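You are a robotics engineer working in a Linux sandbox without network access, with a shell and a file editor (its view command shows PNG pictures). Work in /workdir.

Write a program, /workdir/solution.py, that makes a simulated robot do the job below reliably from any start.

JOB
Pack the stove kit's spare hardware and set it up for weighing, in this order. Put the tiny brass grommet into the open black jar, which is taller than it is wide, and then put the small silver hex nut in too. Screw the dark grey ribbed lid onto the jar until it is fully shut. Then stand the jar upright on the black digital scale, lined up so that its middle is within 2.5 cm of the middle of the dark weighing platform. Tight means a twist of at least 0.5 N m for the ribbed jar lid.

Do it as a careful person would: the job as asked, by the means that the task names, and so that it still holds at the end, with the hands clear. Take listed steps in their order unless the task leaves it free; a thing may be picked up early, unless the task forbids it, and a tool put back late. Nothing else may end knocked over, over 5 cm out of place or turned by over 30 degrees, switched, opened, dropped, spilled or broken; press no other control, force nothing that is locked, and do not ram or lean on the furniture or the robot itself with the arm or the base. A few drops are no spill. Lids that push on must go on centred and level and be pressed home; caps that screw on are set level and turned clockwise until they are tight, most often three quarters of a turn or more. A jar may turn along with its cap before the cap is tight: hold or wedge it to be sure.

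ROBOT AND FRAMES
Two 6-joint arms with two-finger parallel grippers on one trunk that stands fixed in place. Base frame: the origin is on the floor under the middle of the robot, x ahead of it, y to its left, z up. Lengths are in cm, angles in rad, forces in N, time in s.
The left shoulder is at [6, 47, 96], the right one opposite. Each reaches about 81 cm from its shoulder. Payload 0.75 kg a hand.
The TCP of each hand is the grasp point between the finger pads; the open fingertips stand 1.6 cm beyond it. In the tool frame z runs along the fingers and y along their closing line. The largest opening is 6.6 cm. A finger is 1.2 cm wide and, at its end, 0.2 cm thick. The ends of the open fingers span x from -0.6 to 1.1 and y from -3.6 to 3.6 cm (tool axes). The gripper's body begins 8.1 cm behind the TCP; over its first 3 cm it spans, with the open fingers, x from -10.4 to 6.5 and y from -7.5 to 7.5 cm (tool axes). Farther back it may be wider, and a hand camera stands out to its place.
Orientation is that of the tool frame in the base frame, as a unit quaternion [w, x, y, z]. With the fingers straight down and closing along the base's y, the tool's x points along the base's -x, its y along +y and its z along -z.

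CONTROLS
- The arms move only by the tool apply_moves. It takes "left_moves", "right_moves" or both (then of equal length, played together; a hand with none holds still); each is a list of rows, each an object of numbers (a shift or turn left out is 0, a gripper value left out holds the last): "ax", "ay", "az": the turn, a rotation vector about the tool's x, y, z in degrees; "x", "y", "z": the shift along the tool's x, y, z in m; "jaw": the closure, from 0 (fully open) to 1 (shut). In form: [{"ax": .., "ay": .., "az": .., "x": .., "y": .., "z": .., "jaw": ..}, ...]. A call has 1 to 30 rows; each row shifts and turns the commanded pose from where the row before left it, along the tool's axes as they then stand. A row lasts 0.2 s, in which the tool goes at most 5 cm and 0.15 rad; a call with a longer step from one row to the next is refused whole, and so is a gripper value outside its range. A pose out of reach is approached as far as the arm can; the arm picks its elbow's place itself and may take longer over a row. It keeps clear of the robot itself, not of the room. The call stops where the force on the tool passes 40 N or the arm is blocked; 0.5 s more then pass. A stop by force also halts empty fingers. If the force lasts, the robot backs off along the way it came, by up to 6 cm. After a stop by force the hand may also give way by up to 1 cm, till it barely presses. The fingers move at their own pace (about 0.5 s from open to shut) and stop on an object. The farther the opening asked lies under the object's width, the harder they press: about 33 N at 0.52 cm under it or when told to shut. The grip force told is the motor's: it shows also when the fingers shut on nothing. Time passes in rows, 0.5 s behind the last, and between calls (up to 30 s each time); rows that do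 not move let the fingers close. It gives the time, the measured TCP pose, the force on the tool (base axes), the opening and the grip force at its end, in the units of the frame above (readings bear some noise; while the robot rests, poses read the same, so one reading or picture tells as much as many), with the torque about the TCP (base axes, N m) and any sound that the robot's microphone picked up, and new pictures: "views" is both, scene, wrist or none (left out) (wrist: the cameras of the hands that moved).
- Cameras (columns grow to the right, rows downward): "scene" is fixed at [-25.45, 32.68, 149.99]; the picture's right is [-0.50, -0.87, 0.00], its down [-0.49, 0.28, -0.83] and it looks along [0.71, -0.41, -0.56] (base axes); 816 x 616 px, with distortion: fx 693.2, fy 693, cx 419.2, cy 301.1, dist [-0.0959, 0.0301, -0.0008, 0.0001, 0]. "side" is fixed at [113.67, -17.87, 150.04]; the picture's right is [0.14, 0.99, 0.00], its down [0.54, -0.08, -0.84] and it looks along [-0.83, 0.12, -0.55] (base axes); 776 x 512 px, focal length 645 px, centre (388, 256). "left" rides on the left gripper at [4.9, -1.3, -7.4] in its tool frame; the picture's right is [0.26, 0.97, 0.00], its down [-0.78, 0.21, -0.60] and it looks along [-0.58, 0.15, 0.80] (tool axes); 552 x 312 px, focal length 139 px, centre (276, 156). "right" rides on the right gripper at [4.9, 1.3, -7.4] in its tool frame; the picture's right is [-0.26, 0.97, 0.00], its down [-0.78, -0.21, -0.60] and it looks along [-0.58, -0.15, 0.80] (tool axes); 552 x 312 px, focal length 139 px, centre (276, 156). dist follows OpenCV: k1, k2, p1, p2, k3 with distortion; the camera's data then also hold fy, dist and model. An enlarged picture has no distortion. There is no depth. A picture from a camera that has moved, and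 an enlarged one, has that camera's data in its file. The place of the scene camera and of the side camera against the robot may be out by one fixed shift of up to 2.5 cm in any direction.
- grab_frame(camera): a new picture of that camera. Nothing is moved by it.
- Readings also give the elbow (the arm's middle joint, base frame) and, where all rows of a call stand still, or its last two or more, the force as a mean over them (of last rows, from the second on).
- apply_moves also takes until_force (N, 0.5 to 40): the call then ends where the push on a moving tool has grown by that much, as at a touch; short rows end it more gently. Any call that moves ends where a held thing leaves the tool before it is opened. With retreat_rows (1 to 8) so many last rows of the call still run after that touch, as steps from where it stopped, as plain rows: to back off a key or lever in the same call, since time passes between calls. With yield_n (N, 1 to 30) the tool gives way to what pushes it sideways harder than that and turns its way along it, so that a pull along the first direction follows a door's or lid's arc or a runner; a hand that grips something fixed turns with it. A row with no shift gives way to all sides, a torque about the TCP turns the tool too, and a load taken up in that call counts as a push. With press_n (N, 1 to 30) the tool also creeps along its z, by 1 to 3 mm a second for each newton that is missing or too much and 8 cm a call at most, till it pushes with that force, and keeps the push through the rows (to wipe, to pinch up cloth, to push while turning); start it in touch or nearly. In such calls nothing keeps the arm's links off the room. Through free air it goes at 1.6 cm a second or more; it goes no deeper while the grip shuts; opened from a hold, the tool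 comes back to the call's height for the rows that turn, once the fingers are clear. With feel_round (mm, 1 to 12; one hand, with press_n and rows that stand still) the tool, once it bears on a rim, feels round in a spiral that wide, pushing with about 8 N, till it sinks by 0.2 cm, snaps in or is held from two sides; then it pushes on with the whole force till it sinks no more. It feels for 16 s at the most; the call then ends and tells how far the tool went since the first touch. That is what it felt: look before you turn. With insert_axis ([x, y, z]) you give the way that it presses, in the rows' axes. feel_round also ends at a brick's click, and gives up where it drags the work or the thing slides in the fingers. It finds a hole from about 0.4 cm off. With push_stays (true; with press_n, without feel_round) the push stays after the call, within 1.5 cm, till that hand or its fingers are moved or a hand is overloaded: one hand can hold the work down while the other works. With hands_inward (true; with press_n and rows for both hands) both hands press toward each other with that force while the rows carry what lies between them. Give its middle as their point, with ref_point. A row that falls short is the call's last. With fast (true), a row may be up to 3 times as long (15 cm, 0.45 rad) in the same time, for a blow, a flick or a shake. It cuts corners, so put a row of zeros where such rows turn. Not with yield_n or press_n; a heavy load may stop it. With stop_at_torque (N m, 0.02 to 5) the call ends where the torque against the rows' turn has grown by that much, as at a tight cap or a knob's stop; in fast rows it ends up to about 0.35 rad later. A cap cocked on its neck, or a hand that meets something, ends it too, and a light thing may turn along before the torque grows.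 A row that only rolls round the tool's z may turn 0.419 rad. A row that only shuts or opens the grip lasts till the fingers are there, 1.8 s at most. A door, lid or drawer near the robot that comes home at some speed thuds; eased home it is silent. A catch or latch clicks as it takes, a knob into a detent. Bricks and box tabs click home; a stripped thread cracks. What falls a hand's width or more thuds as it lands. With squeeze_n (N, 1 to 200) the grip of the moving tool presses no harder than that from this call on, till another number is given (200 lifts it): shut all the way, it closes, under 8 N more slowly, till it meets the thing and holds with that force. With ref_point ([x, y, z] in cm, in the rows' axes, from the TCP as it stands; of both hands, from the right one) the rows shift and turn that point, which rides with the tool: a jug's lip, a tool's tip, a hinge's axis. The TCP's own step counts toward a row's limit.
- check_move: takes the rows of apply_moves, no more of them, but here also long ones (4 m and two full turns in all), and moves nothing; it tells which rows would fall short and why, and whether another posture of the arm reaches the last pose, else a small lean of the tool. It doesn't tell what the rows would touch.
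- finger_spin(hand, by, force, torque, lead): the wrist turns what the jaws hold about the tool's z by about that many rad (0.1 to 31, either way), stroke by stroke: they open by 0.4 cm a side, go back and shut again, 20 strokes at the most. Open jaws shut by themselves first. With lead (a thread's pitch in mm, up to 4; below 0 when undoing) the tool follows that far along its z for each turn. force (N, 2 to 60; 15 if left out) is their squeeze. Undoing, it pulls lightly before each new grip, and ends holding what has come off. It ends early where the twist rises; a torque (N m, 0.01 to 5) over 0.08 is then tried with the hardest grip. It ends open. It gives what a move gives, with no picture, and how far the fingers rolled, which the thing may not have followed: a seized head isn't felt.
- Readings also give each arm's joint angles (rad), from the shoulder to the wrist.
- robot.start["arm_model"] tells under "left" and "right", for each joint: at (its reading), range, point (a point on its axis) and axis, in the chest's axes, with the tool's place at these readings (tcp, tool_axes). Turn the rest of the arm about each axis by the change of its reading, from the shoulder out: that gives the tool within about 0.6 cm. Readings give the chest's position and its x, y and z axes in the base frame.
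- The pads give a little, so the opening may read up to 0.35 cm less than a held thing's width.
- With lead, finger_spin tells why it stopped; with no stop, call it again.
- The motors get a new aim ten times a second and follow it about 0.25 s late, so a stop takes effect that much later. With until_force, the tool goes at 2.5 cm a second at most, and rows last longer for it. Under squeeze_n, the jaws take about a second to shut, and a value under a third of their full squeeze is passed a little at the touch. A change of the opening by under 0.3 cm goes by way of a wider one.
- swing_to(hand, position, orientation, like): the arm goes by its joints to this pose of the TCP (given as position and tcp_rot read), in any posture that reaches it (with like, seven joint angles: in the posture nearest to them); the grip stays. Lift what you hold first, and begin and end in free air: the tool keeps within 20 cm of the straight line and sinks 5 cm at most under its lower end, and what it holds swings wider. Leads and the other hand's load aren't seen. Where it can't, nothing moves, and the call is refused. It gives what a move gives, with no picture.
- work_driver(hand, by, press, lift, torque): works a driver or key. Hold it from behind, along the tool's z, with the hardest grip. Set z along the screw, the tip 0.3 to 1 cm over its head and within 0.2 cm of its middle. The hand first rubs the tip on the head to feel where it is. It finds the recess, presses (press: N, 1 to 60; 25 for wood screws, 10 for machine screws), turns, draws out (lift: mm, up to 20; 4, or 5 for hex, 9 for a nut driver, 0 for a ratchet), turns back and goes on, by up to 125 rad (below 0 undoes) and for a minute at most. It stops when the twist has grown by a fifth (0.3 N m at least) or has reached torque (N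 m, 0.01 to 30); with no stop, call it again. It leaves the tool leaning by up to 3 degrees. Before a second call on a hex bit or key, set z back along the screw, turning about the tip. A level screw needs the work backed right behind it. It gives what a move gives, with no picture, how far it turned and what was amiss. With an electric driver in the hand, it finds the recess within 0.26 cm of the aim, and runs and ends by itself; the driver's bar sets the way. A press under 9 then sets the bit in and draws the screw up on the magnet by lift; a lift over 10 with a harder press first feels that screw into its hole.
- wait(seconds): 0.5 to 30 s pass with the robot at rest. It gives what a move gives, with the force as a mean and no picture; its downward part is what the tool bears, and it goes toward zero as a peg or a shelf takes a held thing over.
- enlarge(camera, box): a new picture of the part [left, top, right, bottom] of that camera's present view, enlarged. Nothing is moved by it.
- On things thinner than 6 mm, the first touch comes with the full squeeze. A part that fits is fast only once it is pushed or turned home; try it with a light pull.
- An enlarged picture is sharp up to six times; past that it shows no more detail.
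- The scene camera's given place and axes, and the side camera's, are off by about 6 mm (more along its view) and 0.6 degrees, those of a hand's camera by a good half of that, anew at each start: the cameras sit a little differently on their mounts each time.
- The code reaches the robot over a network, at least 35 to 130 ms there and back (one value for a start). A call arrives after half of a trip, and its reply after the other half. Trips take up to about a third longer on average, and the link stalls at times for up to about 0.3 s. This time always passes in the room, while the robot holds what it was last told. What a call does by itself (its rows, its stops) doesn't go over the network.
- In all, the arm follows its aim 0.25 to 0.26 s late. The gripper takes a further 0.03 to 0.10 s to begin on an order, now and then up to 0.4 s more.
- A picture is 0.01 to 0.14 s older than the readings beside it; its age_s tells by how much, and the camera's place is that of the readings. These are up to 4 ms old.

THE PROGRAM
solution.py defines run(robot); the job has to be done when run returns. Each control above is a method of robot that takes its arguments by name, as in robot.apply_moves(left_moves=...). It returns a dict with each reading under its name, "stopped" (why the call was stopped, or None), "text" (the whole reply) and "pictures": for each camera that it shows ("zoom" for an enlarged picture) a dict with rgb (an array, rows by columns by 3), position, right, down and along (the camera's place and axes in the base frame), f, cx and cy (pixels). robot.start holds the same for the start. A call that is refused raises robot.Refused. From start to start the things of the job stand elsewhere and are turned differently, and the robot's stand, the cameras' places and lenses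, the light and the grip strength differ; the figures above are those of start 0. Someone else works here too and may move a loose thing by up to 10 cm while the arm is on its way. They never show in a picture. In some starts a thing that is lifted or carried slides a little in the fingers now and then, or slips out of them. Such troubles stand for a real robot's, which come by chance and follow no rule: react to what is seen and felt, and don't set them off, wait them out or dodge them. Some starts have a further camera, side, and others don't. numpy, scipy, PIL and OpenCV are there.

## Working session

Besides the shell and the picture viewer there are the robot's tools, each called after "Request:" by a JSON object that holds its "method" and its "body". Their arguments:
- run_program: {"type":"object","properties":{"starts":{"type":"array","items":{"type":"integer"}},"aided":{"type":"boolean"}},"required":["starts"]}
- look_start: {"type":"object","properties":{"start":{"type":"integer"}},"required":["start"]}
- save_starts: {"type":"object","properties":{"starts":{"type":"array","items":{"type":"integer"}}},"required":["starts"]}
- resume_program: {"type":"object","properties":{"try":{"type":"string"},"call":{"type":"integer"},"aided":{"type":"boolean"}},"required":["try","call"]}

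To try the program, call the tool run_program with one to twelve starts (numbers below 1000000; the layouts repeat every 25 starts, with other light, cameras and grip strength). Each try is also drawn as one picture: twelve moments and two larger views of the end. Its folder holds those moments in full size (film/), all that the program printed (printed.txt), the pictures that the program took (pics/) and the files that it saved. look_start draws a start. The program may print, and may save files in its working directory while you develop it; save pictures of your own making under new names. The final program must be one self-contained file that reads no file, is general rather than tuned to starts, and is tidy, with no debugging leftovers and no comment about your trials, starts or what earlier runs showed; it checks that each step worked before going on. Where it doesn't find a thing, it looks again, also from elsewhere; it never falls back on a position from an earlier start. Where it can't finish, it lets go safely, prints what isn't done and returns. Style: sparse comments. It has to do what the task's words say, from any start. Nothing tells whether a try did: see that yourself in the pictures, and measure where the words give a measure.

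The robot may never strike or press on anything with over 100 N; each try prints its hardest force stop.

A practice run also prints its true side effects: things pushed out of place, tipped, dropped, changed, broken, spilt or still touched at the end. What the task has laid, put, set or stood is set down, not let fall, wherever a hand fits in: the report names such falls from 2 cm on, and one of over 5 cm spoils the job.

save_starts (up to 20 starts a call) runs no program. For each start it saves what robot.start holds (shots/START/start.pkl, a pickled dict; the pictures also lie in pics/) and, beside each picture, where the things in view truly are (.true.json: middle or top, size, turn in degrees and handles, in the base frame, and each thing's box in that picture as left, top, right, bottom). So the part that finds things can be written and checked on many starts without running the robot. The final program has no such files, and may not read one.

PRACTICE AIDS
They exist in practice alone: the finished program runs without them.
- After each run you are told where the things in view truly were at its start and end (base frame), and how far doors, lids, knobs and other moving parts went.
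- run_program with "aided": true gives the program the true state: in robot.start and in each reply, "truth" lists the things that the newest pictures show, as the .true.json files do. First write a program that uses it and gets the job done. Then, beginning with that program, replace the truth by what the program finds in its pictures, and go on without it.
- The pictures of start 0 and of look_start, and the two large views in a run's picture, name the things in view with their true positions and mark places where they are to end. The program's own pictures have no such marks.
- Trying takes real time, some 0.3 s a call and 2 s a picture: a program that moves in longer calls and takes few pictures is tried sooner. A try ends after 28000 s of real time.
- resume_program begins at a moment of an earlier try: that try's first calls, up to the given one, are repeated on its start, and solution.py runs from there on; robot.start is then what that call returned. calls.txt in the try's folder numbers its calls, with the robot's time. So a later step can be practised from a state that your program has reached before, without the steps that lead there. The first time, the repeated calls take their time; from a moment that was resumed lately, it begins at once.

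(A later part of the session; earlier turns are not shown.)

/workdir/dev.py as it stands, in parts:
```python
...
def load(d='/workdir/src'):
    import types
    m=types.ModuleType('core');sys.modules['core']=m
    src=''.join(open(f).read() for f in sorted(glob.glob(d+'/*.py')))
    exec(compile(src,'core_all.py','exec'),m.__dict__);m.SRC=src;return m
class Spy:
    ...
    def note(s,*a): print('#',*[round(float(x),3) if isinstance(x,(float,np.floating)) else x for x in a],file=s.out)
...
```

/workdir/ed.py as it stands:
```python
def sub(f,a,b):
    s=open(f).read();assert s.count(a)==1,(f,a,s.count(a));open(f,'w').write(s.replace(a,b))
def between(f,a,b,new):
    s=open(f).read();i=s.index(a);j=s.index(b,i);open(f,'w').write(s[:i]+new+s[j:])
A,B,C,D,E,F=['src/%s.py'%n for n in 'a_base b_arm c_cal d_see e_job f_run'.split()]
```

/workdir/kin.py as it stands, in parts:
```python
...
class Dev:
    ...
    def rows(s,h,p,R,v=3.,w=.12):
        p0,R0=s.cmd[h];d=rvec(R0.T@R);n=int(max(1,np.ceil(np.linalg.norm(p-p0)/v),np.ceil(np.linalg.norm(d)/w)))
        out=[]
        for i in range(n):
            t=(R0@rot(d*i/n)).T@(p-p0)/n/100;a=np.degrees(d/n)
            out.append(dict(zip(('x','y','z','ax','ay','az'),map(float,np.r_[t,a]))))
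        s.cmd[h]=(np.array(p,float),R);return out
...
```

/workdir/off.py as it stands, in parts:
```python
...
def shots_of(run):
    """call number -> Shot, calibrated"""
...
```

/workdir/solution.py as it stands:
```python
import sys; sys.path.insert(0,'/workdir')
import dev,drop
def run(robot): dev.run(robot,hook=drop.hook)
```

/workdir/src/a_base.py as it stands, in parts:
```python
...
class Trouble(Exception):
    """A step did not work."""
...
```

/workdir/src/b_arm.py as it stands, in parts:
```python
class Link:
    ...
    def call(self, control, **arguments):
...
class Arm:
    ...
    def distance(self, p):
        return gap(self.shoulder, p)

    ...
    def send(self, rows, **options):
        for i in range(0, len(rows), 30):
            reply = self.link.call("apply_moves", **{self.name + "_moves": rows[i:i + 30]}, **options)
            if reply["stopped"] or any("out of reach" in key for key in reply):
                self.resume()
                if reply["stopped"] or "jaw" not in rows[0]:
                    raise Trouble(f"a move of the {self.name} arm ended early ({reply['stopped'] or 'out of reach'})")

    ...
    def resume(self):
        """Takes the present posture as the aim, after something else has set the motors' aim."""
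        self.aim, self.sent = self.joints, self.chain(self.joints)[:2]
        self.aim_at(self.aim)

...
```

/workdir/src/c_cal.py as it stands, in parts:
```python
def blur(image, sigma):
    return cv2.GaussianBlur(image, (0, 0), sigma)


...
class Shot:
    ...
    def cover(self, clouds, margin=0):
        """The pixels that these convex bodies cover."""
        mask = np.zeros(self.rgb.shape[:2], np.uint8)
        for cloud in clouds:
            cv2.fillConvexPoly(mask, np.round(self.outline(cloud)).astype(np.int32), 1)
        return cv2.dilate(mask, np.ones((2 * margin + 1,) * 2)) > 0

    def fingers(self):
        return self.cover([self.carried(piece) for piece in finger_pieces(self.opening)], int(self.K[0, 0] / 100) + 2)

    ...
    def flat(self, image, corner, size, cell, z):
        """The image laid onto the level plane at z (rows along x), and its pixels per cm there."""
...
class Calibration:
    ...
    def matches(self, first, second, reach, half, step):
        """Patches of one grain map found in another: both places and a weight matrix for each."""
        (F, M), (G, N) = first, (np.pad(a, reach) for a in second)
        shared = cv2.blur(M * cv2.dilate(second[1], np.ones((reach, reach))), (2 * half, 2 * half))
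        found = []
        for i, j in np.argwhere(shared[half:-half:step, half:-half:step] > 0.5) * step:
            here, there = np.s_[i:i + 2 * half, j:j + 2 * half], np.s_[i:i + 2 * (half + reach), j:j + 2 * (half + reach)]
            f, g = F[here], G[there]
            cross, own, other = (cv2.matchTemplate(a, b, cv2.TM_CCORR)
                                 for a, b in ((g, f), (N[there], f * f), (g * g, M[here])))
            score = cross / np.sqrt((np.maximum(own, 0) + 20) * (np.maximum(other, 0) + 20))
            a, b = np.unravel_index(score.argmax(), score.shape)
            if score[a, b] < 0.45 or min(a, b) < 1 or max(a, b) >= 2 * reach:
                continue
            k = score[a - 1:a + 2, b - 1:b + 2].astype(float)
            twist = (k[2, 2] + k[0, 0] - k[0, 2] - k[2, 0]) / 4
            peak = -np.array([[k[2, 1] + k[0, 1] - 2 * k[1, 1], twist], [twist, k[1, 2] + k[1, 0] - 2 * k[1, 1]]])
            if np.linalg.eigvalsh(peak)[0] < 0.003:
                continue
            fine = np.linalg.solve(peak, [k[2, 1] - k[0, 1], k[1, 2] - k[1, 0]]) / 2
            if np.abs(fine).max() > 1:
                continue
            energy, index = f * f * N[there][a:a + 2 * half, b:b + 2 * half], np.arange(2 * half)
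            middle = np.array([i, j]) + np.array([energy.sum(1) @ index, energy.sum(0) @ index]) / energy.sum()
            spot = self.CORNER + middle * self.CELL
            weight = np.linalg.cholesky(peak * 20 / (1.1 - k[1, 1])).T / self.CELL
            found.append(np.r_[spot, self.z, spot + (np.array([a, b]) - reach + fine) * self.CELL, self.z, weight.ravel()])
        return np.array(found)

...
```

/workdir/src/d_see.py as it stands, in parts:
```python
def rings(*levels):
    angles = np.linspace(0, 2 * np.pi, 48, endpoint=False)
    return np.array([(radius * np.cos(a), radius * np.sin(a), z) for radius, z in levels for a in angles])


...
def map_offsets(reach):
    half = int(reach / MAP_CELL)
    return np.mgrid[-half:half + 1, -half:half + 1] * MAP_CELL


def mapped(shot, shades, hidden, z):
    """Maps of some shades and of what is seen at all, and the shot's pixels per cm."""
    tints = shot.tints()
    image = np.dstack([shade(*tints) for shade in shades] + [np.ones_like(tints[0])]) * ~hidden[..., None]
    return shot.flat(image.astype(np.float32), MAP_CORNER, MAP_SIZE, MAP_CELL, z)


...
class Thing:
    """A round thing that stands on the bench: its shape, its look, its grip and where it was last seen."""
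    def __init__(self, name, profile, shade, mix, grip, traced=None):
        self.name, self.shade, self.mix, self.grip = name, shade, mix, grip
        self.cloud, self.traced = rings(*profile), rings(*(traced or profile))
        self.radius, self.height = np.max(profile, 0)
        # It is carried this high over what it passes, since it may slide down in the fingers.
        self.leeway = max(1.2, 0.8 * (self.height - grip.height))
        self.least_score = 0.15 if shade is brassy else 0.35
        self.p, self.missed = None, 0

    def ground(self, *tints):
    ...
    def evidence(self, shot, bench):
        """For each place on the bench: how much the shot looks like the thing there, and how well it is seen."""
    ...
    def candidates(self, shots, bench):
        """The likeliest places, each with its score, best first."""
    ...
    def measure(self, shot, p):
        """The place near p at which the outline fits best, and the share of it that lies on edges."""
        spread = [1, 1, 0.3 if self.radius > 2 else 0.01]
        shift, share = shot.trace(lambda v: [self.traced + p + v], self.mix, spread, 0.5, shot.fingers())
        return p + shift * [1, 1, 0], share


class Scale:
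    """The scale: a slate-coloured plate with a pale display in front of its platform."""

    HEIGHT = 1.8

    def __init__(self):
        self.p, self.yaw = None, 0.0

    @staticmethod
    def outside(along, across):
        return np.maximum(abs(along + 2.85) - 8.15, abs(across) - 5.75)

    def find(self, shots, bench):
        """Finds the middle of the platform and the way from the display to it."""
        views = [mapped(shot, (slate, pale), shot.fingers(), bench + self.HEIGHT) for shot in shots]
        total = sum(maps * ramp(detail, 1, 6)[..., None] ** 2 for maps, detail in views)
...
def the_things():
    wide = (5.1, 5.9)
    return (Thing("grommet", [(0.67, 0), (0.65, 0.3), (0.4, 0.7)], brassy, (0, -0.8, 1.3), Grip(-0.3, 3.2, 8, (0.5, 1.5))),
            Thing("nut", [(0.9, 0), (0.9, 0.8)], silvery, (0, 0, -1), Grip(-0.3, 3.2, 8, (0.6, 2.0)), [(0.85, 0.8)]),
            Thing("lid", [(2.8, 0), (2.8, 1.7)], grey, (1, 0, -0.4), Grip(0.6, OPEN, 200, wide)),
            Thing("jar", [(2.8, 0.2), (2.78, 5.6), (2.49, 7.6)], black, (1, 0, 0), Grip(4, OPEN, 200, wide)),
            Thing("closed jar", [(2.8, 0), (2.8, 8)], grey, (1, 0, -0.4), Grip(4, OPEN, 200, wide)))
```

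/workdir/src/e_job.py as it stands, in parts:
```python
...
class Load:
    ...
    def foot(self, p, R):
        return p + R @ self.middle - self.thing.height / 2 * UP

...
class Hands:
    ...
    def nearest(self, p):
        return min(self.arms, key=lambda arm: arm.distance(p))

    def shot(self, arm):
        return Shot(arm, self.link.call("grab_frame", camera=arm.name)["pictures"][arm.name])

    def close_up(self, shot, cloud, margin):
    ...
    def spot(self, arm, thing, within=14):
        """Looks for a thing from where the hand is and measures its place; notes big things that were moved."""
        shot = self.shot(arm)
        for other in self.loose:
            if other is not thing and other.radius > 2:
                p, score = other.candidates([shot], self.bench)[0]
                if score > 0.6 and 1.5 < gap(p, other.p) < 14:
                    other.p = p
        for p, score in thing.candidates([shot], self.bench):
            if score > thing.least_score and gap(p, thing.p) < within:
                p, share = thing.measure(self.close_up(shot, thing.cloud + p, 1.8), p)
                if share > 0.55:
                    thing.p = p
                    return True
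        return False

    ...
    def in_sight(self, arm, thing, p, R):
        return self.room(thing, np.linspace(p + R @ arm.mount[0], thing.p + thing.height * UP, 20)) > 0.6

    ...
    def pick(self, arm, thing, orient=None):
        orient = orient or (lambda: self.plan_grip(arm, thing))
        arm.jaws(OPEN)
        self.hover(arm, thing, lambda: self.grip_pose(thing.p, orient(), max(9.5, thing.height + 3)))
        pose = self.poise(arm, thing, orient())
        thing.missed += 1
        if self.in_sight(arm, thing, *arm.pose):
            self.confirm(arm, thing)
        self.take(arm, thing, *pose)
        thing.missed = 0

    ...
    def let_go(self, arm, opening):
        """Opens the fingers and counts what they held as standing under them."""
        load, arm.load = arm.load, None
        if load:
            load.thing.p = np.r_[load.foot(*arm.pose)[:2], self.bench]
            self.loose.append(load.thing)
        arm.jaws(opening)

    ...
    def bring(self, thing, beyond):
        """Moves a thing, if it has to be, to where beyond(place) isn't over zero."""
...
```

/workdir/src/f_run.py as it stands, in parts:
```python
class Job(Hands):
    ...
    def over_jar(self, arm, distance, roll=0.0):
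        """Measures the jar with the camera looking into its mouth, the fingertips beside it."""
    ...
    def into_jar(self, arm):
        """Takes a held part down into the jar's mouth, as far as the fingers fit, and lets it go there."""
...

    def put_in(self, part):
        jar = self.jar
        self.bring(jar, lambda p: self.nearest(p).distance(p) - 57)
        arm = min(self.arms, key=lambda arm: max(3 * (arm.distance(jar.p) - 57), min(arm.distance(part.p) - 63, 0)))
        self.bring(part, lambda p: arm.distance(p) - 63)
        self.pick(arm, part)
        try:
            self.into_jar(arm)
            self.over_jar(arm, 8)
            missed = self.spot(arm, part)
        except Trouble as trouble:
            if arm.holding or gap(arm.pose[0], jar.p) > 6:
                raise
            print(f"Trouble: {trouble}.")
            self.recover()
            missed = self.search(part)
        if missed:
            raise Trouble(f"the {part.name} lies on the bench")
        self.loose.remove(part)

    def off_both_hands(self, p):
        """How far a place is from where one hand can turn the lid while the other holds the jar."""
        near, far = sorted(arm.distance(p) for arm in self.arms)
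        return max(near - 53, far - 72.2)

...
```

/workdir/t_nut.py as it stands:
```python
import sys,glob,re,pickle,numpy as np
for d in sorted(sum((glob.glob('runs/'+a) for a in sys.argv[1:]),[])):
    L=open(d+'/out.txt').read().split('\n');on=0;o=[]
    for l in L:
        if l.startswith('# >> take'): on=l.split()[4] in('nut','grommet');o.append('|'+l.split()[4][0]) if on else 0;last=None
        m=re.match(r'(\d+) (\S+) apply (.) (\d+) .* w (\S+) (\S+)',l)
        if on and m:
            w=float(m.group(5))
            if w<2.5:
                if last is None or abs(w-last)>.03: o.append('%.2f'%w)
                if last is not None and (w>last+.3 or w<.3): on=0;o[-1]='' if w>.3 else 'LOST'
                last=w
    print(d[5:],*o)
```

View /workdir/v/a.png

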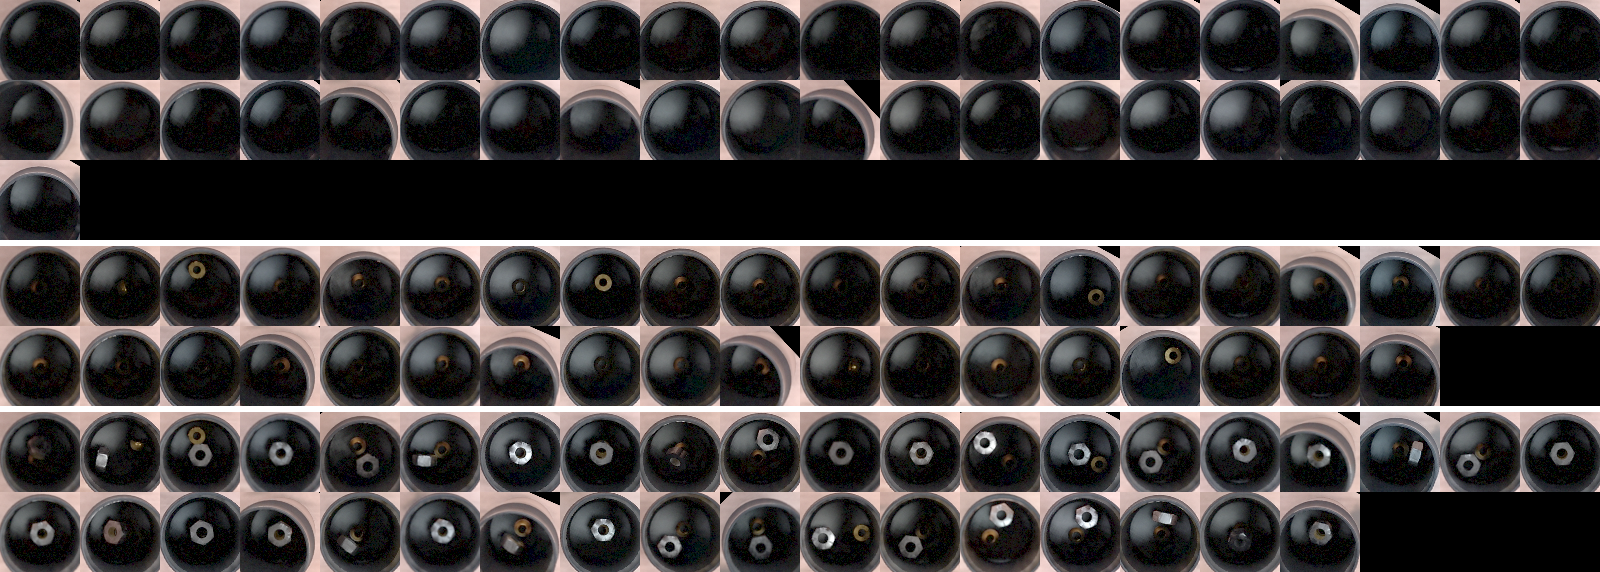

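```bash
cd /workdir && cat > t_floor3.py <<'E'
import off,pickle,numpy as np,cv2
from core import *
O=pickle.load(open('v/floor.pkl','rb'))
def feat(s,p,mix,s1,s2):
    image=s.rgb.astype(np.float32)@np.float32(mix)
    im,_=s.flat(image,p[:2]-3,(61,61),0.1,p[2]+0.9)
    mouth,_=s.flat(s.cover([rings((2.0,7.6))+p]).astype(np.float32),p[:2]-3,(61,61),0.1,p[2]+0.9)
    r=np.hypot(*np.mgrid[-30:31,-30:31])*0.1
    im=blur(im,s1)
    top=cv2.morphologyEx(im,cv2.MORPH_TOPHAT,np.ones((s2,s2)))
    return top[(r<2.1)&(mouth>.9)].max()
for name,mix,s1,s2 in (('rb',(1,0,-1),1.2,9),('rb',(1,0,-1),1,7),('r',(1,0,0),1,7),('r',(1,0,0),.8,5),('y',(1,1,-1),.8,5),('b',(0,0,1),1.2,9),('b',(0,0,1),1.5,11)):
    print(name,s1,s2)
    for key in (('grommet','5'),('grommet','8'),('nut','5'),('nut','8')):
        v=np.sort([feat(s,p,mix,s1,s2) for d,part,mode,n,p,s in O if (part,mode)==key])
        print('  ',key,np.round(v[[0,1,2,4,8,len(v)//2,-5,-3,-2,-1]],1))
E
python3 t_floor3.py
```

```text
rb 1.2 9
   ('grommet', '5') [0.4 0.5 0.5 0.5 0.6 0.7 1.  1.1 1.3 1.6]
   ('grommet', '8') [ 0.8  1.2  1.4  1.9  4.3 12.4 24.6 25.  30.2 31.8]
   ('nut', '5') [ 0.8  0.9  1.5  2.4  6.1  8.9 21.6 25.7 27.  30.5]
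   ('nut', '8') [ 2.5  3.4  3.6  5.9  7.5 11.6 21.5 28.3 28.6 33.5]
rb 1 7
   ('grommet', '5') [0.5 0.6 0.6 0.7 0.7 0.8 1.  1.1 1.2 1.6]
   ('grommet', '8') [ 0.9  1.5  1.7  2.4  5.  13.7 26.6 27.2 27.4 33.6]
   ('nut', '5') [ 0.9  1.   1.9  2.7  6.9  9.9 23.2 28.1 28.3 28.7]
   ('nut', '8') [ 2.6  3.1  3.1  5.9  8.  11.5 20.6 29.1 30.4 33.4]
r 1 7
   ('grommet', '5') [2.6 2.7 2.8 3.1 3.6 4.9 6.5 8.1 8.3 9. ]
   ('grommet', '8') [ 4.4  4.5  4.8  5.2  5.5 14.2 32.1 38.6 39.3 53.8]
   ('nut', '5') [ 3.6  3.7  3.9  4.3  6.1  9.6 29.6 32.2 37.1 38. ]
   ('nut', '8') [ 10.8  19.8  22.5  23.3  26.5  41.9 123.5 132.1 133.1 138.7]
r 0.8 5
   ('grommet', '5') [1.5 1.5 1.7 1.8 2.  2.6 3.6 4.  4.1 4.3]
   ('grommet', '8') [ 3.   3.3  3.5  4.4  6.1 15.2 33.1 37.3 37.8 51.9]
   ('nut', '5') [ 1.7  3.4  3.6  4.   5.8 10.1 29.9 30.7 33.1 34.3]
   ('nut', '8') [ 10.9  12.7  14.4  17.1  22.2  33.5 105.6 106.7 107.9 111.8]
y 0.8 5
   ('grommet', '5') [1.5 1.7 1.8 2.  2.2 2.6 3.4 3.8 3.9 4.5]
   ('grommet', '8') [ 3.2  3.5  3.9  5.2  9.1 19.8 45.  50.8 52.  71.5]
   ('nut', '5') [ 2.2  3.5  4.   5.3  7.7 13.1 40.9 43.2 45.6 46.7]
   ('nut', '8') [ 11.9  14.3  18.2  19.7  24.   35.2  98.5 106.1 107.1 107.4]
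b 1.2 9
   ('grommet', '5') [ 5.2  5.6  5.8  6.3  7.   8.5 12.2 13.5 15.  15.2]
   ('grommet', '8') [ 4.5  5.   7.   7.9  8.2  9.9 13.2 13.7 16.  24. ]
   ('nut', '5') [ 5.   5.4  5.6  6.1  7.3  8.8 12.9 14.3 14.5 15.6]
   ('nut', '8') [ 11.7  13.2  19.   23.3  29.7  49.  137.7 139.9 145.  148.8]
b 1.5 11
   ('grommet', '5') [ 7.1  7.5  7.9  8.2 10.2 13.8 16.7 17.2 17.9 20.2]
   ('grommet', '8') [ 5.4  5.9  9.8 10.3 11.4 14.2 16.8 17.9 17.9 20.8]
   ('nut', '5') [ 4.1  4.9  5.5  6.1 10.5 14.  16.8 17.5 18.3 19.3]
   ('nut', '8') [ 10.1  12.4  16.6  20.4  28.8  43.1 120.9 122.  128.7 134. ]
```

```bash
cd /workdir && sed -i 's/^for name,mix,s1,s2 in .*/for name,mix,s1,s2 in (("g",(0,.8,-1.3),.8,5),("g",(0,.8,-1.3),1,7),("rb",(1,0,-1),.8,5),("b",(0,0,1),.8,5),("b",(0,0,1),1,7),("b",(-.5,0,1.5),.8,5)):/' t_floor3.py && python3 t_floor3.py
```

```text
g 0.8 5
   ('grommet', '5') [0.7 0.7 0.8 0.8 0.8 0.9 1.2 1.2 1.4 1.5]
   ('grommet', '8') [0.8 0.8 1.  1.1 1.7 3.7 5.9 6.1 6.9 7.5]
   ('nut', '5') [0.8 0.8 1.  1.1 1.2 3.2 6.2 7.  8.8 9.9]
   ('nut', '8') [ 2.5  3.   3.   3.7  5.1  7.  14.4 18.1 19.3 27.6]
g 1 7
   ('grommet', '5') [0.6 0.6 0.6 0.7 0.7 0.9 1.3 1.5 1.7 1.7]
   ('grommet', '8') [0.6 0.7 0.9 1.1 1.5 3.1 6.3 6.6 6.8 7.3]
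   ('nut', '5') [0.7 0.7 0.8 0.9 1.3 2.9 6.9 7.1 7.2 9. ]
   ('nut', '8') [ 2.4  3.6  4.2  6.1  7.2 11.5 27.4 31.7 36.2 42.4]
rb 0.8 5
   ('grommet', '5') [0.6 0.7 0.7 0.8 0.8 0.9 1.  1.1 1.2 1.6]
   ('grommet', '8') [ 1.   1.8  1.9  3.   5.2 12.4 23.6 26.2 27.2 31.9]
   ('nut', '5') [ 1.1  1.3  2.1  3.3  6.6  9.5 22.4 24.8 24.8 28.4]
   ('nut', '8') [ 2.4  2.6  3.1  5.5  6.5 10.8 20.8 22.1 26.9 27.4]
b 0.8 5
   ('grommet', '5') [1.8 2.  2.  2.1 2.2 2.8 4.1 4.4 4.6 4.8]
   ('grommet', '8') [ 2.4  2.4  2.6  2.7  3.1  4.1 11.2 16.8 19.  25.2]
   ('nut', '5') [ 2.2  2.5  2.6  2.6  3.   4.1 10.3 11.6 12.  14.7]
   ('nut', '8') [  7.6  13.2  14.7  17.4  20.9  34.  107.6 121.1 123.9 124. ]
b 1 7
   ('grommet', '5') [ 3.1  3.3  3.6  3.7  4.   5.1  7.   8.4  8.7 10.1]
   ('grommet', '8') [ 4.   4.   4.2  5.1  5.3  6.  10.5 14.5 16.9 26.4]
   ('nut', '5') [ 3.9  4.   4.1  4.3  4.5  5.7  9.6 11.2 11.3 16.3]
   ('nut', '8') [  9.1  13.   18.2  20.9  27.2  45.8 135.  143.2 146.  151.7]
b 0.8 5
   ('grommet', '5') [2.1 2.2 2.2 2.5 2.5 3.  4.4 4.7 5.3 5.3]
   ('grommet', '8') [ 2.6  2.6  2.6  2.8  2.9  3.8  8.4 10.1 12.1 12.6]
   ('nut', '5') [ 1.6  2.1  2.4  2.5  2.8  3.6  6.4  9.1 13.4 13.8]
   ('nut', '8') [  5.8  11.6  13.3  16.3  20.2  36.  108.5 128.7 130.1 131.9]
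```

```bash
cd /workdir && for d in runs/01[6-9]* runs/02[0-5]*; do [ -f $d/out.txt ] && python3 t_nut.py ${d#runs/}; done 2>/dev/null | awk '{printf "%s;  ", $0} NR%3==0 {print ""}' | sed 's/_start/_/g'
```

```text
016_20 |g 1.21  |n 1.77 ;  016_3 |g 1.25  |n 1.54 1.83 LOST;  016_4 |g 1.18  |n 1.78 1.50 ;  
016_5 |g 1.22  |n 1.53 ;  016_6 |g 1.17 1.09  |n 1.75 ;  016_9 |g 1.20  |n 1.54 ;  
017_14 |g 1.22  |n 1.54 1.70 ;  017_15 |g 1.20  |n 1.56 ;  017_20 |g 1.21  |n 1.74 ;  
017_21 |g 1.21  |n 1.77 1.52 ;  017_23 |g 1.18  |n 1.73 ;  017_3 |g 1.21  |n 1.52 ;  
017_8 |g 1.11  |n 1.55 |n 1.54 ;  017_9 |g 1.12  |n 1.54 ;  018_10 |g 1.20 1.15  |n 1.53 ;  
018_11 |g 1.17 1.47 1.52 0.30 |n 1.70 ;  018_15 |g 1.19  |n 1.53 ;  018_8 |g 1.18  |n 1.56 ;  
019_0 |g 1.19 1.49 0.42 |n 1.73 ;  019_1 |g 1.17 LOST;  019_12 |g 1.14 1.08  |n 1.56 ;  
019_13 |g 1.16  |n 1.56 ;  019_15 |g 1.18  |n 1.74 ;  019_16 |g 1.16  |n 1.58 1.54 ;  
019_17 |g 1.19  |n 1.73 ;  019_18 |g 1.24  |n 1.54 1.77 1.87 0.36;  019_19 |g 1.15 1.20 1.17  |n 1.52 ;  
019_2 |g 1.21  |n 1.69 ;  019_24 |g 1.23 1.17  |n 1.74 ;  019_7 |g 1.20  |n 1.74 ;  
021_1 |g 1.24  |n 1.82 ;  021_12 |g 1.21 LOST |g 1.23 1.17  |n 1.84 ;  021_26 |g 1.21  |n 1.85 1.77 ;  
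021_37 |g 1.20  |n 1.81 ;  021_40 |g 1.21  |n 1.61 ;  021_43 |g 1.21  |n 1.79 ;  
021_48 |g 1.24  |n 1.75 ;  021_51 |g 1.23  |n 1.82 1.76 LOST |n 1.79 ;  021_54 |g 1.22 1.12  |n 1.77 1.74 1.96 ;  
021_62 |g 1.21  |n 1.82 ;  023_1 |g 1.24  |n 1.80 ;  023_12 |g 1.22  |n 1.81 ;  
023_40 |g 1.18  |n 1.60 1.66 1.62 LOST;  023_41 |g 1.24 1.18  |n 1.79 ;  023_42 |g 1.15  |n 1.61 ;  
023_44 |g 1.23  |n 1.60 ;  023_45 |g 1.23 1.47 LOST |n 1.80 ;  023_46 |g 1.18  |n 1.81 ;  
023_47 |g 1.20  |n 1.78 1.58 ;  023_51 |g 1.23  |n 1.83 ;  024_200 |g 1.21  |n 1.82 ;  
024_201 |g 1.23  |n 1.83 1.77 ;  024_202 |g 1.23  |n 1.60 ;  024_203 |g 1.27  |n 1.58 ;  
024_204 |g 1.20  |n 1.79 ;  024_205 |g 1.23  |n 1.57 ;  024_206 |g 1.22  |n 1.80 ;  
024_207 |g 1.26  |n 1.79 1.73 ;  024_208 |g 1.24  |n 1.59 ;  024_209 |g 1.21 1.46 1.51 0.30 |n 1.72 ;  
024_210 |g 1.21  |n 1.59 ;  024_211 |g 1.23  |n 1.78 LOST |n 1.77 ;  025_212 |g 1.22  |g 1.25  |n 1.59  |n 1.57 ;  
025_213 |g 1.21  |g 1.21  |n 1.72 ;  025_214 |g 1.27 1.22  |n 1.58  |n 1.63 ;  025_215 |g 1.21  |g 0.58 0.68  |n 1.59 ;  
025_216 |g 1.27  |n 1.82 1.75  |n 1.56 ;  025_217 |g 1.23 ;  025_218 |g 1.18  |g 1.21  |n 1.83  |n 1.82 ;  
025_219 |g 1.21  |g 1.16  |n 1.79 LOST;  025_220 |g 1.21 ;  025_221 |g 1.20  |g 1.23  |n 1.82  |n 1.60 ;  
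```

```bash
cd /workdir && grep -l "held thing left" runs/0[12]*/out.txt | while read f; do echo $f; grep -n -B6 -m1 "held thing left" $f | cut -c1-190; done
```

```text
runs/013_start22/out.txt
84-52 101.6 apply l 5  [43.54, 26.48, 87.62] F [-0.3, 0.1, -0.7] M -0.04 w 3.21 0.2
85-#   miss [-0.09  0.01 -0.05] 0.006 h 1.6 q5 1.018
86-53 103.6 apply l 2  [43.49, 26.4, 87.63] F [6.0, -3.4, -0.5] M -0.01 w 1.22 13.9
87-54 105.2 apply l 5  [43.41, 26.48, 88.65] F [-0.2, 0.0, -2.1] M 0.04 w 1.22 13.8
88-#   miss [-0.    0.    0.13] 0.007 h 2.617 q5 1.051
89-# >> over_jar left 11
90:55 106.7 apply l 6  [43.56, 26.46, 98.41] F [3.1, -1.4, 6.5] M 0.04 w 0.0 0.0 !! heard: thud stopped in row 5 (left hand): the held thing left the tool; the commanded pose is now the meas
runs/019_start1/out.txt
88-55 truth ('mmet', [37.1, 25.9, 86.4], -154.0, 0) (' jar', [33.3, 11.6, 89.8], 14.0, 0) ('nut', [26.0, 7.6, 86.4], 92.0, 0) (' lid', [43.0, 8.0, 86.8], -90.0, 0)
89-# trace 56 [ 0.057 -0.043 -0.082] 0.823
90-# >> take left grommet [37.57 25.68 87.74] R(yaw -0.59 tilt 0.00)
91-57 113.1 apply l 5  [37.36, 26.1, 87.64] F [-4.7, 4.3, -3.7] M -0.01 w 3.21 0.1
92-#   miss [-0.01 -0.03 -0.01] 0.003 h 1.562 q5 1.037
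93-58 114.9 apply l 2  [37.38, 26.06, 87.65] F [-0.6, 0.0, -0.1] M 0.0 w 1.17 14.2
94:59 116.2 apply l 5  [37.34, 26.09, 88.55] F [0.9, -0.8, 3.7] M 0.02 w 0.0 4.1 !! stopped in row 3 (left hand): the held thing left the tool; the commanded pose is now the measured one
runs/021_start1/out.txt
402-#   settled [ 0.01 -0.1   0.15] 0.003
403-214 350.8 apply l 2  [33.46, 12.21, 94.56] F [-2.8, 4.5, 0.0] M 0.0 w 5.45 25.3
404-215 352.4 apply l 5  [33.65, 12.4, 94.53] F [-5.0, 9.0, -0.5] M 0.47 w 5.45 25.4
405-#   miss [-0.25 -0.34 -0.12] 0.037 h 8.519 q5 1.344
406-216 354.5 apply l 5  [34.07, 12.83, 94.55] F [2.5, 3.9, 1.8] M 0.14 w 5.45 24.6
407-#   miss [-0.67 -0.72 -0.15] 0.023 h 8.549 q5 1.347
408:217 355.6 apply l 2  [33.5, 12.32, 94.55] F [-7.0, 7.0, -3.2] M 0.0 w 6.58 0.1 !! stopped in row 1 (right hand): the held thing left the tool; the commanded pose is now the measured one
runs/021_start12/out.txt
91-#   miss [-0.08 -0.03 -0.19] 0.003 h 1.491 q5 0.897
92-57 106.8 apply l 2  [36.68, 37.56, 87.62] F [-5.2, 3.2, 0.2] M -0.07 w 1.21 7.8
93-58 108.4 apply l 5  [36.54, 37.57, 88.62] F [0.3, -0.6, -1.8] M -0.04 w 1.2 7.7
94-#   miss [-0.04 -0.09  0.  ] 0.002 h 2.497 q5 0.935
95-# >> into_jar left
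96-# >> over_jar left 5
97:59 109.8 apply l 7  [36.82, 37.63, 95.24] F [2.0, 0.3, 5.9] M 0.0 w 0.0 19.1 !! stopped in row 5 (left hand): the held thing left the tool; the commanded pose is now the measured one
runs/021_start51/out.txt
160-89 146.9 apply l 5  [26.45, 8.31, 88.43] F [1.0, -4.5, -1.5] M 0.0 w 1.82 7.3
161-#   miss [-0.05 -0.01  0.08] 0.004 h 2.425 q5 1.162
162-# >> into_jar left
163-# >> over_jar left 5
164-90 148.9 apply l 7  [26.45, 8.33, 98.88] F [1.2, -3.1, 0.0] M -0.01 w 1.76 6.6
165-#   miss [-0.07 -0.1   0.18] 0.002 h 12.824 q5 1.468
166:91 152.5 apply l 15  [36.38, 8.45, 98.39] F [-6.7, 8.5, -5.5] M 0.04 w 0.0 21.7 !! heard: thud stopped in row 15 (left hand): the held thing left the tool; the commanded pose is now the 
runs/024_start211/out.txt
160-#   miss [-0.11  0.03 -0.15] 0.007 h 1.799 q5 1.091
161-89 156.4 apply l 2  [26.02, 8.56, 87.79] F [-0.5, 3.6, -0.1] M 0.01 w 1.78 7.9
162-90 158.1 apply l 5  [25.91, 8.57, 88.5] F [3.6, -5.2, -2.2] M -0.01 w 1.78 7.9
163-#   miss [ 0.12 -0.05  0.34] 0.008 h 2.513 q5 1.124
164-# >> into_jar left
165-# >> over_jar left 5
166:91 160.0 apply l 6  [25.99, 8.41, 98.85] F [-3.8, 7.3, -4.0] M 0.03 w 0.0 0.1 !! stopped in row 6 (left hand): the held thing left the tool; the commanded pose is now the measured one
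runs/025_start219/out.txt
214-#   miss [-0.01 -0.06 -0.15] 0.002 h 1.503 q5 1.026
215-113 183.7 apply l 2  [22.73, 11.17, 87.54] F [-0.1, 1.9, 1.3] M 0.01 w 1.79 6.8
216-114 185.3 apply l 5  [22.48, 11.23, 88.49] F [2.2, -2.8, -0.3] M -0.04 w 1.79 6.7
217-#   miss [ 0.24 -0.09  0.09] 0.004 h 2.463 q5 1.059
218-# >> into_jar left
219-# >> over_jar left 5
220:115 187.3 apply l 5  [22.32, 11.36, 99.12] F [0.8, 1.1, 0.6] M -0.01 w 0.0 17.7 !! heard: thud, thud, thud stopped in row 5 (left hand): the held thing left the tool; the commanded pose 
```

```bash
cd /workdir && cat > t_bare.py <<'E'
import off,glob,re,pickle,numpy as np,cv2,sys
from core import *
from multiprocessing import Pool
def one(d):
    try: job,S=off.shots_of(d[5:])
    except Exception as e: return []
    log=pickle.load(open(d+'/log.pkl','rb'))[1]
    bare=np.max([mapped(s,[wooden],s.fingers(),job.bench)[0][...,0] for s in job.shots],0)
    for t in job.loose: cv2.circle(bare,tuple(int(v) for v in ((t.p[:2]-MAP_CORNER)/MAP_CELL)[::-1]),int((t.radius+.6)/MAP_CELL),1,-1)
    disc=np.hypot(*map_offsets(2))<1.8;share=cv2.filter2D(bare,-1,disc/disc.sum())
    out=[]
    for n,s in S.items():
        if s.zoom or n<42 or n>260 or n>len(log): continue
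        T=log[n-1]['r'].get('truth') or [];T=T.get('things',T) if isinstance(T,dict) else T
        for th,name in((job.nut,'nut'),(job.grommet,'brass grommet')):
            tr=[t for t in T if t['name']==name]
            for p,c in th.candidates([s],job.bench):
                b=share[tuple(np.round((p[:2]-MAP_CORNER)/MAP_CELL).astype(int))]
                g=gap(p,tr[0]['centre']) if tr else 99
                out.append((d[5:],n,th.name,np.round(p[:2],1),round(c,2),round(float(b),2),round(g,2),tr[0]['tilt'] if tr else None,tr[0]['centre'][2] if tr else 0))
    return out
if __name__=='__main__':
    D=sorted(sum((glob.glob('runs/'+a) for a in ['023*','024*','025*']),[]))
    with Pool(4) as P: R=sum(P.map(one,D),[])
    pickle.dump(R,open('v/bare.pkl','wb'))
    for nm in('nut','grommet'):
        F=sorted([r for r in R if r[2]==nm and r[6]>2.5 and r[5]>.93],key=lambda r:-r[4]);print(nm,'false on bare',len(F))
        for r in F[:14]: print('  ',*r)
        print(' tumbled')
        for r in [r for r in R if r[2]==nm and r[6]<1.5 and r[7] and r[7]>30 and r[8]<87][:14]: print('  ',*r)
E
nproc; time python3 t_bare.py
```

```text
2
nut false on bare 1146
   024_start205 97 nut [46.4 10.6] 0.7 1.0 4.83 0 97.4
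   023_start47 95 nut [38.  13.2] 0.69 1.0 3.67 4 97.1
   025_start221 141 nut [52.  5.] 0.6 1.0 7.07 9 98.1
   023_start44 96 nut [34.6 15.8] 0.59 1.0 3.89 1 97.5
   025_start216 145 nut [49.6  8.6] 0.58 1.0 4.48 1 97.1
   024_start207 94 nut [44.6 10.8] 0.57 1.0 3.81 0 97.3
   024_start210 118 nut [49.4 12.2] 0.55 1.0 3.83 0 97.2
   025_start213 149 nut [44.8  5.2] 0.55 1.0 17.6 90 86.8
   025_start218 104 nut [61.8  0.8] 0.55 0.99 26.98 0 86.4
   023_start40 54 nut [ 61.  -28.8] 0.53 0.98 37.93 0 86.4
   023_start42 95 nut [42.6 14.8] 0.53 1.0 4.3 0 97.3
   024_start200 42 nut [ 50.  -12.8] 0.53 0.97 22.29 0 86.4
   025_start213 129 nut [49.4 -8.6] 0.53 0.96 30.04 90 86.8
   025_start213 220 nut [49.4 -8.8] 0.53 0.95 30.19 90 86.8
 tumbled
   025_start213 116 nut [29.2 13.8] 0.49 1.0 0.32 90 86.8
   025_start213 119 nut [29.  13.6] 0.46 1.0 0.58 90 86.8
   025_start213 129 nut [29.2 14.2] 0.52 1.0 0.42 90 86.8
   025_start213 133 nut [29. 14.] 0.45 1.0 0.51 90 86.8
   025_start213 143 nut [29.  15.2] 0.52 1.0 1.39 90 86.8
   025_start213 146 nut [29.  14.8] 0.51 1.0 1.03 90 86.8
   025_start213 152 nut [29.  14.2] 0.38 1.0 0.58 90 86.8
   025_start213 158 nut [29.4 14.2] 0.49 1.0 0.32 90 86.8
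   025_start213 162 nut [29.4 13.8] 0.5 1.0 0.14 90 86.8
   025_start213 165 nut [29.2 13.8] 0.48 1.0 0.32 90 86.8
   025_start213 175 nut [29.2 14.4] 0.52 1.0 0.58 90 86.8
   025_start213 179 nut [28.8 13.8] 0.46 1.0 0.71 90 86.8
   025_start213 184 nut [29.  13.8] 0.47 1.0 0.51 90 86.8
   025_start213 189 nut [29. 15.] 0.53 1.0 1.21 90 86.8
grommet false on bare 871
   024_start203 64 grommet [39.8 -8. ] 0.75 1.0 8.93 11 98.0
   023_start45 62 grommet [54.4  0.2] 0.73 1.0 9.15 14 98.1
   025_start221 86 grommet [51.4  5.2] 0.72 1.0 6.71 8 98.0
   023_start41 61 grommet [50.   8.4] 0.7 1.0 4.79 11 97.3
   023_start12 61 grommet [38.6 11.8] 0.68 1.0 4.34 1 97.4
   025_start219 85 grommet [36.  15.4] 0.66 1.0 5.07 1 97.4
   024_start200 62 grommet [42.8 12.6] 0.65 1.0 5.06 6 97.2
   023_start42 62 grommet [42.6 15. ] 0.63 1.0 4.12 2 97.2
   024_start204 63 grommet [37.8  8.6] 0.63 1.0 4.94 2 97.2
   025_start216 62 grommet [50.   7.6] 0.61 1.0 5.13 4 97.3
   023_start44 63 grommet [35.2 15.8] 0.59 1.0 4.25 4 97.4
   024_start200 65 grommet [41.4  8.4] 0.59 1.0 4.96 6 97.2
   024_start207 63 grommet [47.4 12.4] 0.59 1.0 3.45 1 97.0
   025_start214 63 grommet [45.2 14.8] 0.59 1.0 3.86 1 97.3
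 tumbled
   024_start210 139 grommet [42.4 18.6] 0.02 1.0 0.76 180 86.8
   025_start215 66 grommet [ 28.6 -13.2] 0.57 1.0 0.67 103 86.5
   025_start215 70 grommet [ 28.6 -13.2] 0.41 1.0 0.67 103 86.5
   025_start215 73 grommet [ 28.8 -13.2] 0.61 1.0 0.5 103 86.5
   025_start215 76 grommet [ 28.8 -13.2] 0.55 1.0 0.5 103 86.5
   025_start215 81 grommet [ 28.8 -13.2] 0.65 1.0 0.5 103 86.5
   025_start215 125 grommet [40.2 -9.6] 0.04 1.0 0.61 180 86.8
   025_start215 129 grommet [39.8 -9.2] 0.11 1.0 1.04 180 86.8
   025_start215 144 grommet [40.2 -9.8] 0.07 1.0 0.67 180 86.8
   025_start215 148 grommet [39.8 -9.2] 0.08 1.0 1.04 180 86.8
   025_start215 164 grommet [39.6 -9.4] 0.07 1.0 1.2 180 86.8
   025_start215 191 grommet [40.  -9.8] 0.14 1.0 0.85 180 86.8
   025_start215 195 grommet [39.8 -9.2] 0.11 1.0 1.04 180 86.8
   025_start215 206 grommet [40.2 -9.6] 0.04 1.0 0.61 180 86.8
real	1m8.163s
user	2m8.387s
sys	0m2.728s
```

```bash
cd /workdir && cat > t_bare2.py <<'E'
import off,glob,re,pickle,numpy as np,cv2,sys
from core import *
R=pickle.load(open('v/bare.pkl','rb'));out=[]
for d in sorted({r[0] for r in R}):
    job=pickle.load(open('runs/'+d+'/cp_1.pkl','rb'))[0]
    for th in(job.nut,job.grommet):
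        sc,w=np.array([th.evidence(s,job.bench) for s in job.shots]).transpose(1,0,2,3)
        m=cv2.dilate((sc*w).max(0).astype(np.float32),np.ones((15,15)))
        for r in R:
            if r[0]==d and r[2]==th.name and r[4]>.2 and r[8]<90 and r[6]>2.5 and gap(r[3],th.p)>2:
                out.append(r+(round(float(m[tuple(np.round((r[3]-MAP_CORNER)/MAP_CELL).astype(int))]),2),))
for nm in('nut','grommet'):
    F=sorted([r for r in out if r[2]==nm and r[-1]<.12],key=lambda r:-r[4]);print(nm,len(F),'of',len([r for r in out if r[2]==nm]))
    for r in F[:22]: print('  ',*r)
E
python3 t_bare2.py
```

```text
nut 119 of 1286
   025_start218 198 nut [48.4 54.2] 0.67 0.6 38.71 36 87.3 0.04
   023_start46 145 nut [26.4 13.8] 0.54 0.61 16.92 90 87.2 0.07
   025_start220 149 nut [ 61.  -12.6] 0.45 0.34 29.32 0 86.4 0.11
   023_start12 258 nut [47.2 53.8] 0.44 0.52 40.56 31 87.2 0.01
   025_start214 229 nut [67.8 24.2] 0.44 0.48 36.05 180 86.8 0.07
   025_start220 134 nut [ 60.8 -12.4] 0.44 0.4 29.06 0 86.4 0.11
   023_start12 50 nut [46.6 55.8] 0.43 0.73 48.15 0 86.4 0.01
   023_start12 117 nut [67.8 24. ] 0.43 0.7 36.2 1 87.5 0.06
   023_start40 131 nut [ 60.2 -37.6] 0.42 0.77 32.24 180 86.8 0.02
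   023_start40 133 nut [ 60.2 -37.6] 0.42 0.77 32.24 180 86.8 0.02
   024_start205 89 nut [67.8 23.2] 0.42 0.56 37.1 0 86.4 0.01
   023_start40 62 nut [ 60.8 -37.8] 0.41 0.73 41.66 0 86.4 0.02
   023_start51 252 nut [57.4 -3.4] 0.41 0.82 23.22 38 89.0 0.08
   024_start201 220 nut [57.2 -3.6] 0.41 0.8 27.84 35 87.2 0.09
   024_start201 249 nut [57. -4.] 0.41 0.8 23.7 35 89.0 0.09
   024_start211 151 nut [65.2  3.4] 0.41 0.77 34.06 180 86.8 0.11
   023_start40 148 nut [ 60.8 -37.6] 0.4 0.78 32.6 180 86.8 0.02
   023_start40 150 nut [ 60.8 -37.6] 0.4 0.78 32.6 180 86.8 0.02
   025_start213 252 nut [57.4 -8. ] 0.4 0.74 35.47 90 86.8 0.1
   023_start40 163 nut [ 61.2 -38.2] 0.39 0.63 33.34 180 86.8 0.01
   023_start40 161 nut [ 61.2 -38.2] 0.38 0.63 33.34 180 86.8 0.01
   023_start51 222 nut [57.8 -3.2] 0.38 0.77 28.61 48 87.3 0.08
grommet 4 of 27
   025_start216 260 grommet [67.8 48.4] 0.29 0.45 43.09 0 86.8 0.07
   023_start51 87 grommet [ 49.  -21.4] 0.24 1.0 36.59 0 86.8 0.11
   025_start216 83 grommet [67.8 48.8] 0.21 0.51 43.36 0 86.8 0.07
   025_start217 42 grommet [ 58.  -22.6] 0.21 0.51 53.92 0 86.4 0.08
```

```bash
cd /workdir && rm -rf src_024 && cp -r src src_024 && python3 - <<'E'
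from ed import *
sub(D,'''        self.p, self.missed = None, 0
''','''        self.p, self.missed, self.tumbled = None, 0, False
''')
sub(D,'''        return p + shift * [1, 1, 0], share

''','''        return p + shift * [1, 1, 0], share


class Part(Thing):
    """A small part; on the jar's dark floor it shows as a glint in a mix of the colours."""

    def __init__(self, glint, least_glint, *description):
        super().__init__(*description)
        self.glint, self.least_glint = glint, least_glint

    def shows_in(self, shot, jar):
        image = np.dstack([shot.rgb @ self.glint, shot.cover([jar.p + rings((2, jar.height))])]).astype(np.float32)
        floor, _ = shot.flat(image, jar.p[:2] - 3, (61, 61), 0.1, jar.p[2] + 0.9)
        glints = cv2.morphologyEx(blur(floor[..., 0], 0.8), cv2.MORPH_TOPHAT, np.ones((5, 5)))
        inside = (floor[..., 1] > 0.9) & (np.hypot(*np.mgrid[-30:31, -30:31]) < 21)
        return (glints * inside).max() > self.least_glint

''')
E
sed -n '/^def the_things/,$p' src/d_see.py
```

```text
def the_things():
    wide = (5.1, 5.9)
    return (Thing("grommet", [(0.67, 0), (0.65, 0.3), (0.4, 0.7)], brassy, (0, -0.8, 1.3), Grip(-0.3, 3.2, 8, (0.5, 1.5))),
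            Thing("nut", [(0.9, 0), (0.9, 0.8)], silvery, (0, 0, -1), Grip(-0.3, 3.2, 8, (0.6, 2.0)), [(0.85, 0.8)]),
            Thing("lid", [(2.8, 0), (2.8, 1.7)], grey, (1, 0, -0.4), Grip(0.6, OPEN, 200, wide)),
            Thing("jar", [(2.8, 0.2), (2.78, 5.6), (2.49, 7.6)], black, (1, 0, 0), Grip(4, OPEN, 200, wide)),
            Thing("closed jar", [(2.8, 0), (2.8, 8)], grey, (1, 0, -0.4), Grip(4, OPEN, 200, wide)))
```

```bash
cd /workdir && python3 - <<'E'
from ed import *
between(D,'class Part(Thing):','    def shows_in','''class Part(Thing):
    """A small part: it is pinched gently, and on the jar's dark floor it shows as a glint in a mix of the colours."""

    def __init__(self, name, profile, shade, mix, widths, glint, traced=None):
        super().__init__(name, profile, shade, mix, Grip(-0.3, 3.2, 8, widths), traced)
        self.glint = glint

''')
sub(D,'.max() > self.least_glint','.max() > 1')
sub(D,'''Thing("grommet", [(0.67, 0), (0.65, 0.3), (0.4, 0.7)], brassy, (0, -0.8, 1.3), Grip(-0.3, 3.2, 8, (0.5, 1.5))),''',
'''Part("grommet", [(0.67, 0), (0.65, 0.3), (0.4, 0.7)], brassy, (0, -0.8, 1.3), (0.5, 1.5), (0.36, 0, -0.36)),''')
sub(D,'''Thing("nut", [(0.9, 0), (0.9, 0.8)], silvery, (0, 0, -1), Grip(-0.3, 3.2, 8, (0.6, 2.0)), [(0.85, 0.8)]),''',
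'''Part("nut", [(0.9, 0), (0.9, 0.8)], silvery, (0, 0, -1), (0.6, 2.0), (-0.03, 0, 0.09), [(0.85, 0.8)]),''')
sub(E,'''                p, share = thing.measure(self.close_up(shot, thing.cloud + p, 1.8), p)
                if share > 0.55:
                    thing.p = p
                    return True
''','''                fitted, share = thing.measure(self.close_up(shot, thing.cloud + p, 1.8), p)
                # A part that has tumbled may lie on its side, where its outline doesn't fit.
                if share > 0.55 or (thing.tumbled and gap(p, thing.p) < 9):
                    thing.p = fitted if share > 0.55 else p
                    return True
''')
sub(E,'''        if self.in_sight(arm, thing, *arm.pose):
''','''        if self.in_sight(arm, thing, *arm.pose) and not thing.tumbled:
''')
sub(E,'''        load, arm.load = arm.load, None
        if load:
            load.thing.p = np.r_[load.foot(*arm.pose)[:2], self.bench]
            self.loose.append(load.thing)
''','''        if arm.load:
            thing = arm.load.thing
            thing.p = np.r_[arm.load.foot(*arm.pose)[:2], self.bench]
            thing.tumbled |= isinstance(thing, Part) and not arm.holding
            self.loose.append(thing)
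        arm.load = None
''')
between(F,'    def put_in(self, part):','    def off_both_hands','''    def sees_in_jar(self, arm, part):
        self.over_jar(arm, 8)
        return part.shows_in(self.close_up(self.shot(arm), self.jar.cloud + self.jar.p, 1.8), self.jar)

    def put_in(self, part):
        jar = self.jar
        # A part that was let go close to the jar may be in it already.
        if gap(part.p, jar.p) > 5.5 or not self.sees_in_jar(self.nearest(jar.p), part):
            self.bring(jar, lambda p: max(self.nearest(p).distance(p) - 57, 5.5 - gap(p, part.p)))
            arm = min(self.arms, key=lambda arm: max(3 * (arm.distance(jar.p) - 57), min(arm.distance(part.p) - 63, 0)))
            self.bring(part, lambda p: arm.distance(p) - 63)
            self.pick(arm, part)
            self.into_jar(arm)
            if not self.sees_in_jar(arm, part) and self.spot(arm, part):
                raise Trouble(f"the {part.name} lies on the bench")
        self.loose.remove(part)

''')
E
cat > drop.py <<'E'
import numpy as np
def hook(C,spy,names=('grommet','nut','lid','jar','closed jar'),seed=0):
    rng=np.random.default_rng(int(abs(spy.start['left_position'][0]*1000+spy.start['pictures']['left']['rgb'].sum()))%100000+seed)
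    due={n:int(rng.choice([2,3,3,3,4])) for n in ('grommet','nut','lid','jar','closed jar')};send=C.Arm.send
    due={n:v for n,v in due.items() if n in names}
    def g(arm,rows,**o):
        n=arm.load.thing.name if arm.load else None
        if n in due and 'jaw' not in rows[0]:
            due[n]-=1
            if due[n]==0:
                del due[n];k=int(rng.integers(2,max(3,min(len(rows),29))))
                send(arm,rows[:k],**o);spy.note('FORCED DROP',n,'row',k,'of',len(rows),arm.load.foot(*arm.pose))
                w=arm.opening
                arm.link.call('apply_moves',**{arm.name+'_moves':[{'jaw':float(max(0,1-(w+.6)/6.6))},{},{},{}]})
                arm.link.call('apply_moves',**{arm.name+'_moves':[{'jaw':1.},{}]})
                arm.resume();raise C.Trouble('forced drop')
        return send(arm,rows,**o)
    C.Arm.send=g
def parts_only(C,spy):
    hook(C,spy,('grommet','nut'))
    for n in('set_lid','tighten','weigh'): setattr(C.Job,n,lambda self:None)
E
cat > solution.py <<'E'
import sys; sys.path.insert(0,'/workdir')
import dev,drop
def run(robot): dev.run(robot,hook=drop.parts_only)
E
python3 - <<'E'
import off,pickle,numpy as np
from core import *
O=pickle.load(open('v/floor.pkl','rb'));g,n,l,j,c=the_things()
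for key in (('grommet','5'),('grommet','8'),('nut','5'),('nut','8')):
    r=[]
    for d,part,mode,k,p,s in O:
        if (part,mode)==key: j.p=p;r.append((g.shows_in(s,j),n.shows_in(s,j)))
    print(key,len(r),np.sum(r,0))
E
```

```text
('grommet', '5') 41 [0 0]
('grommet', '8') 38 [34  0]
('nut', '5') 40 [36  0]
('nut', '8') 37 [35 32]
```

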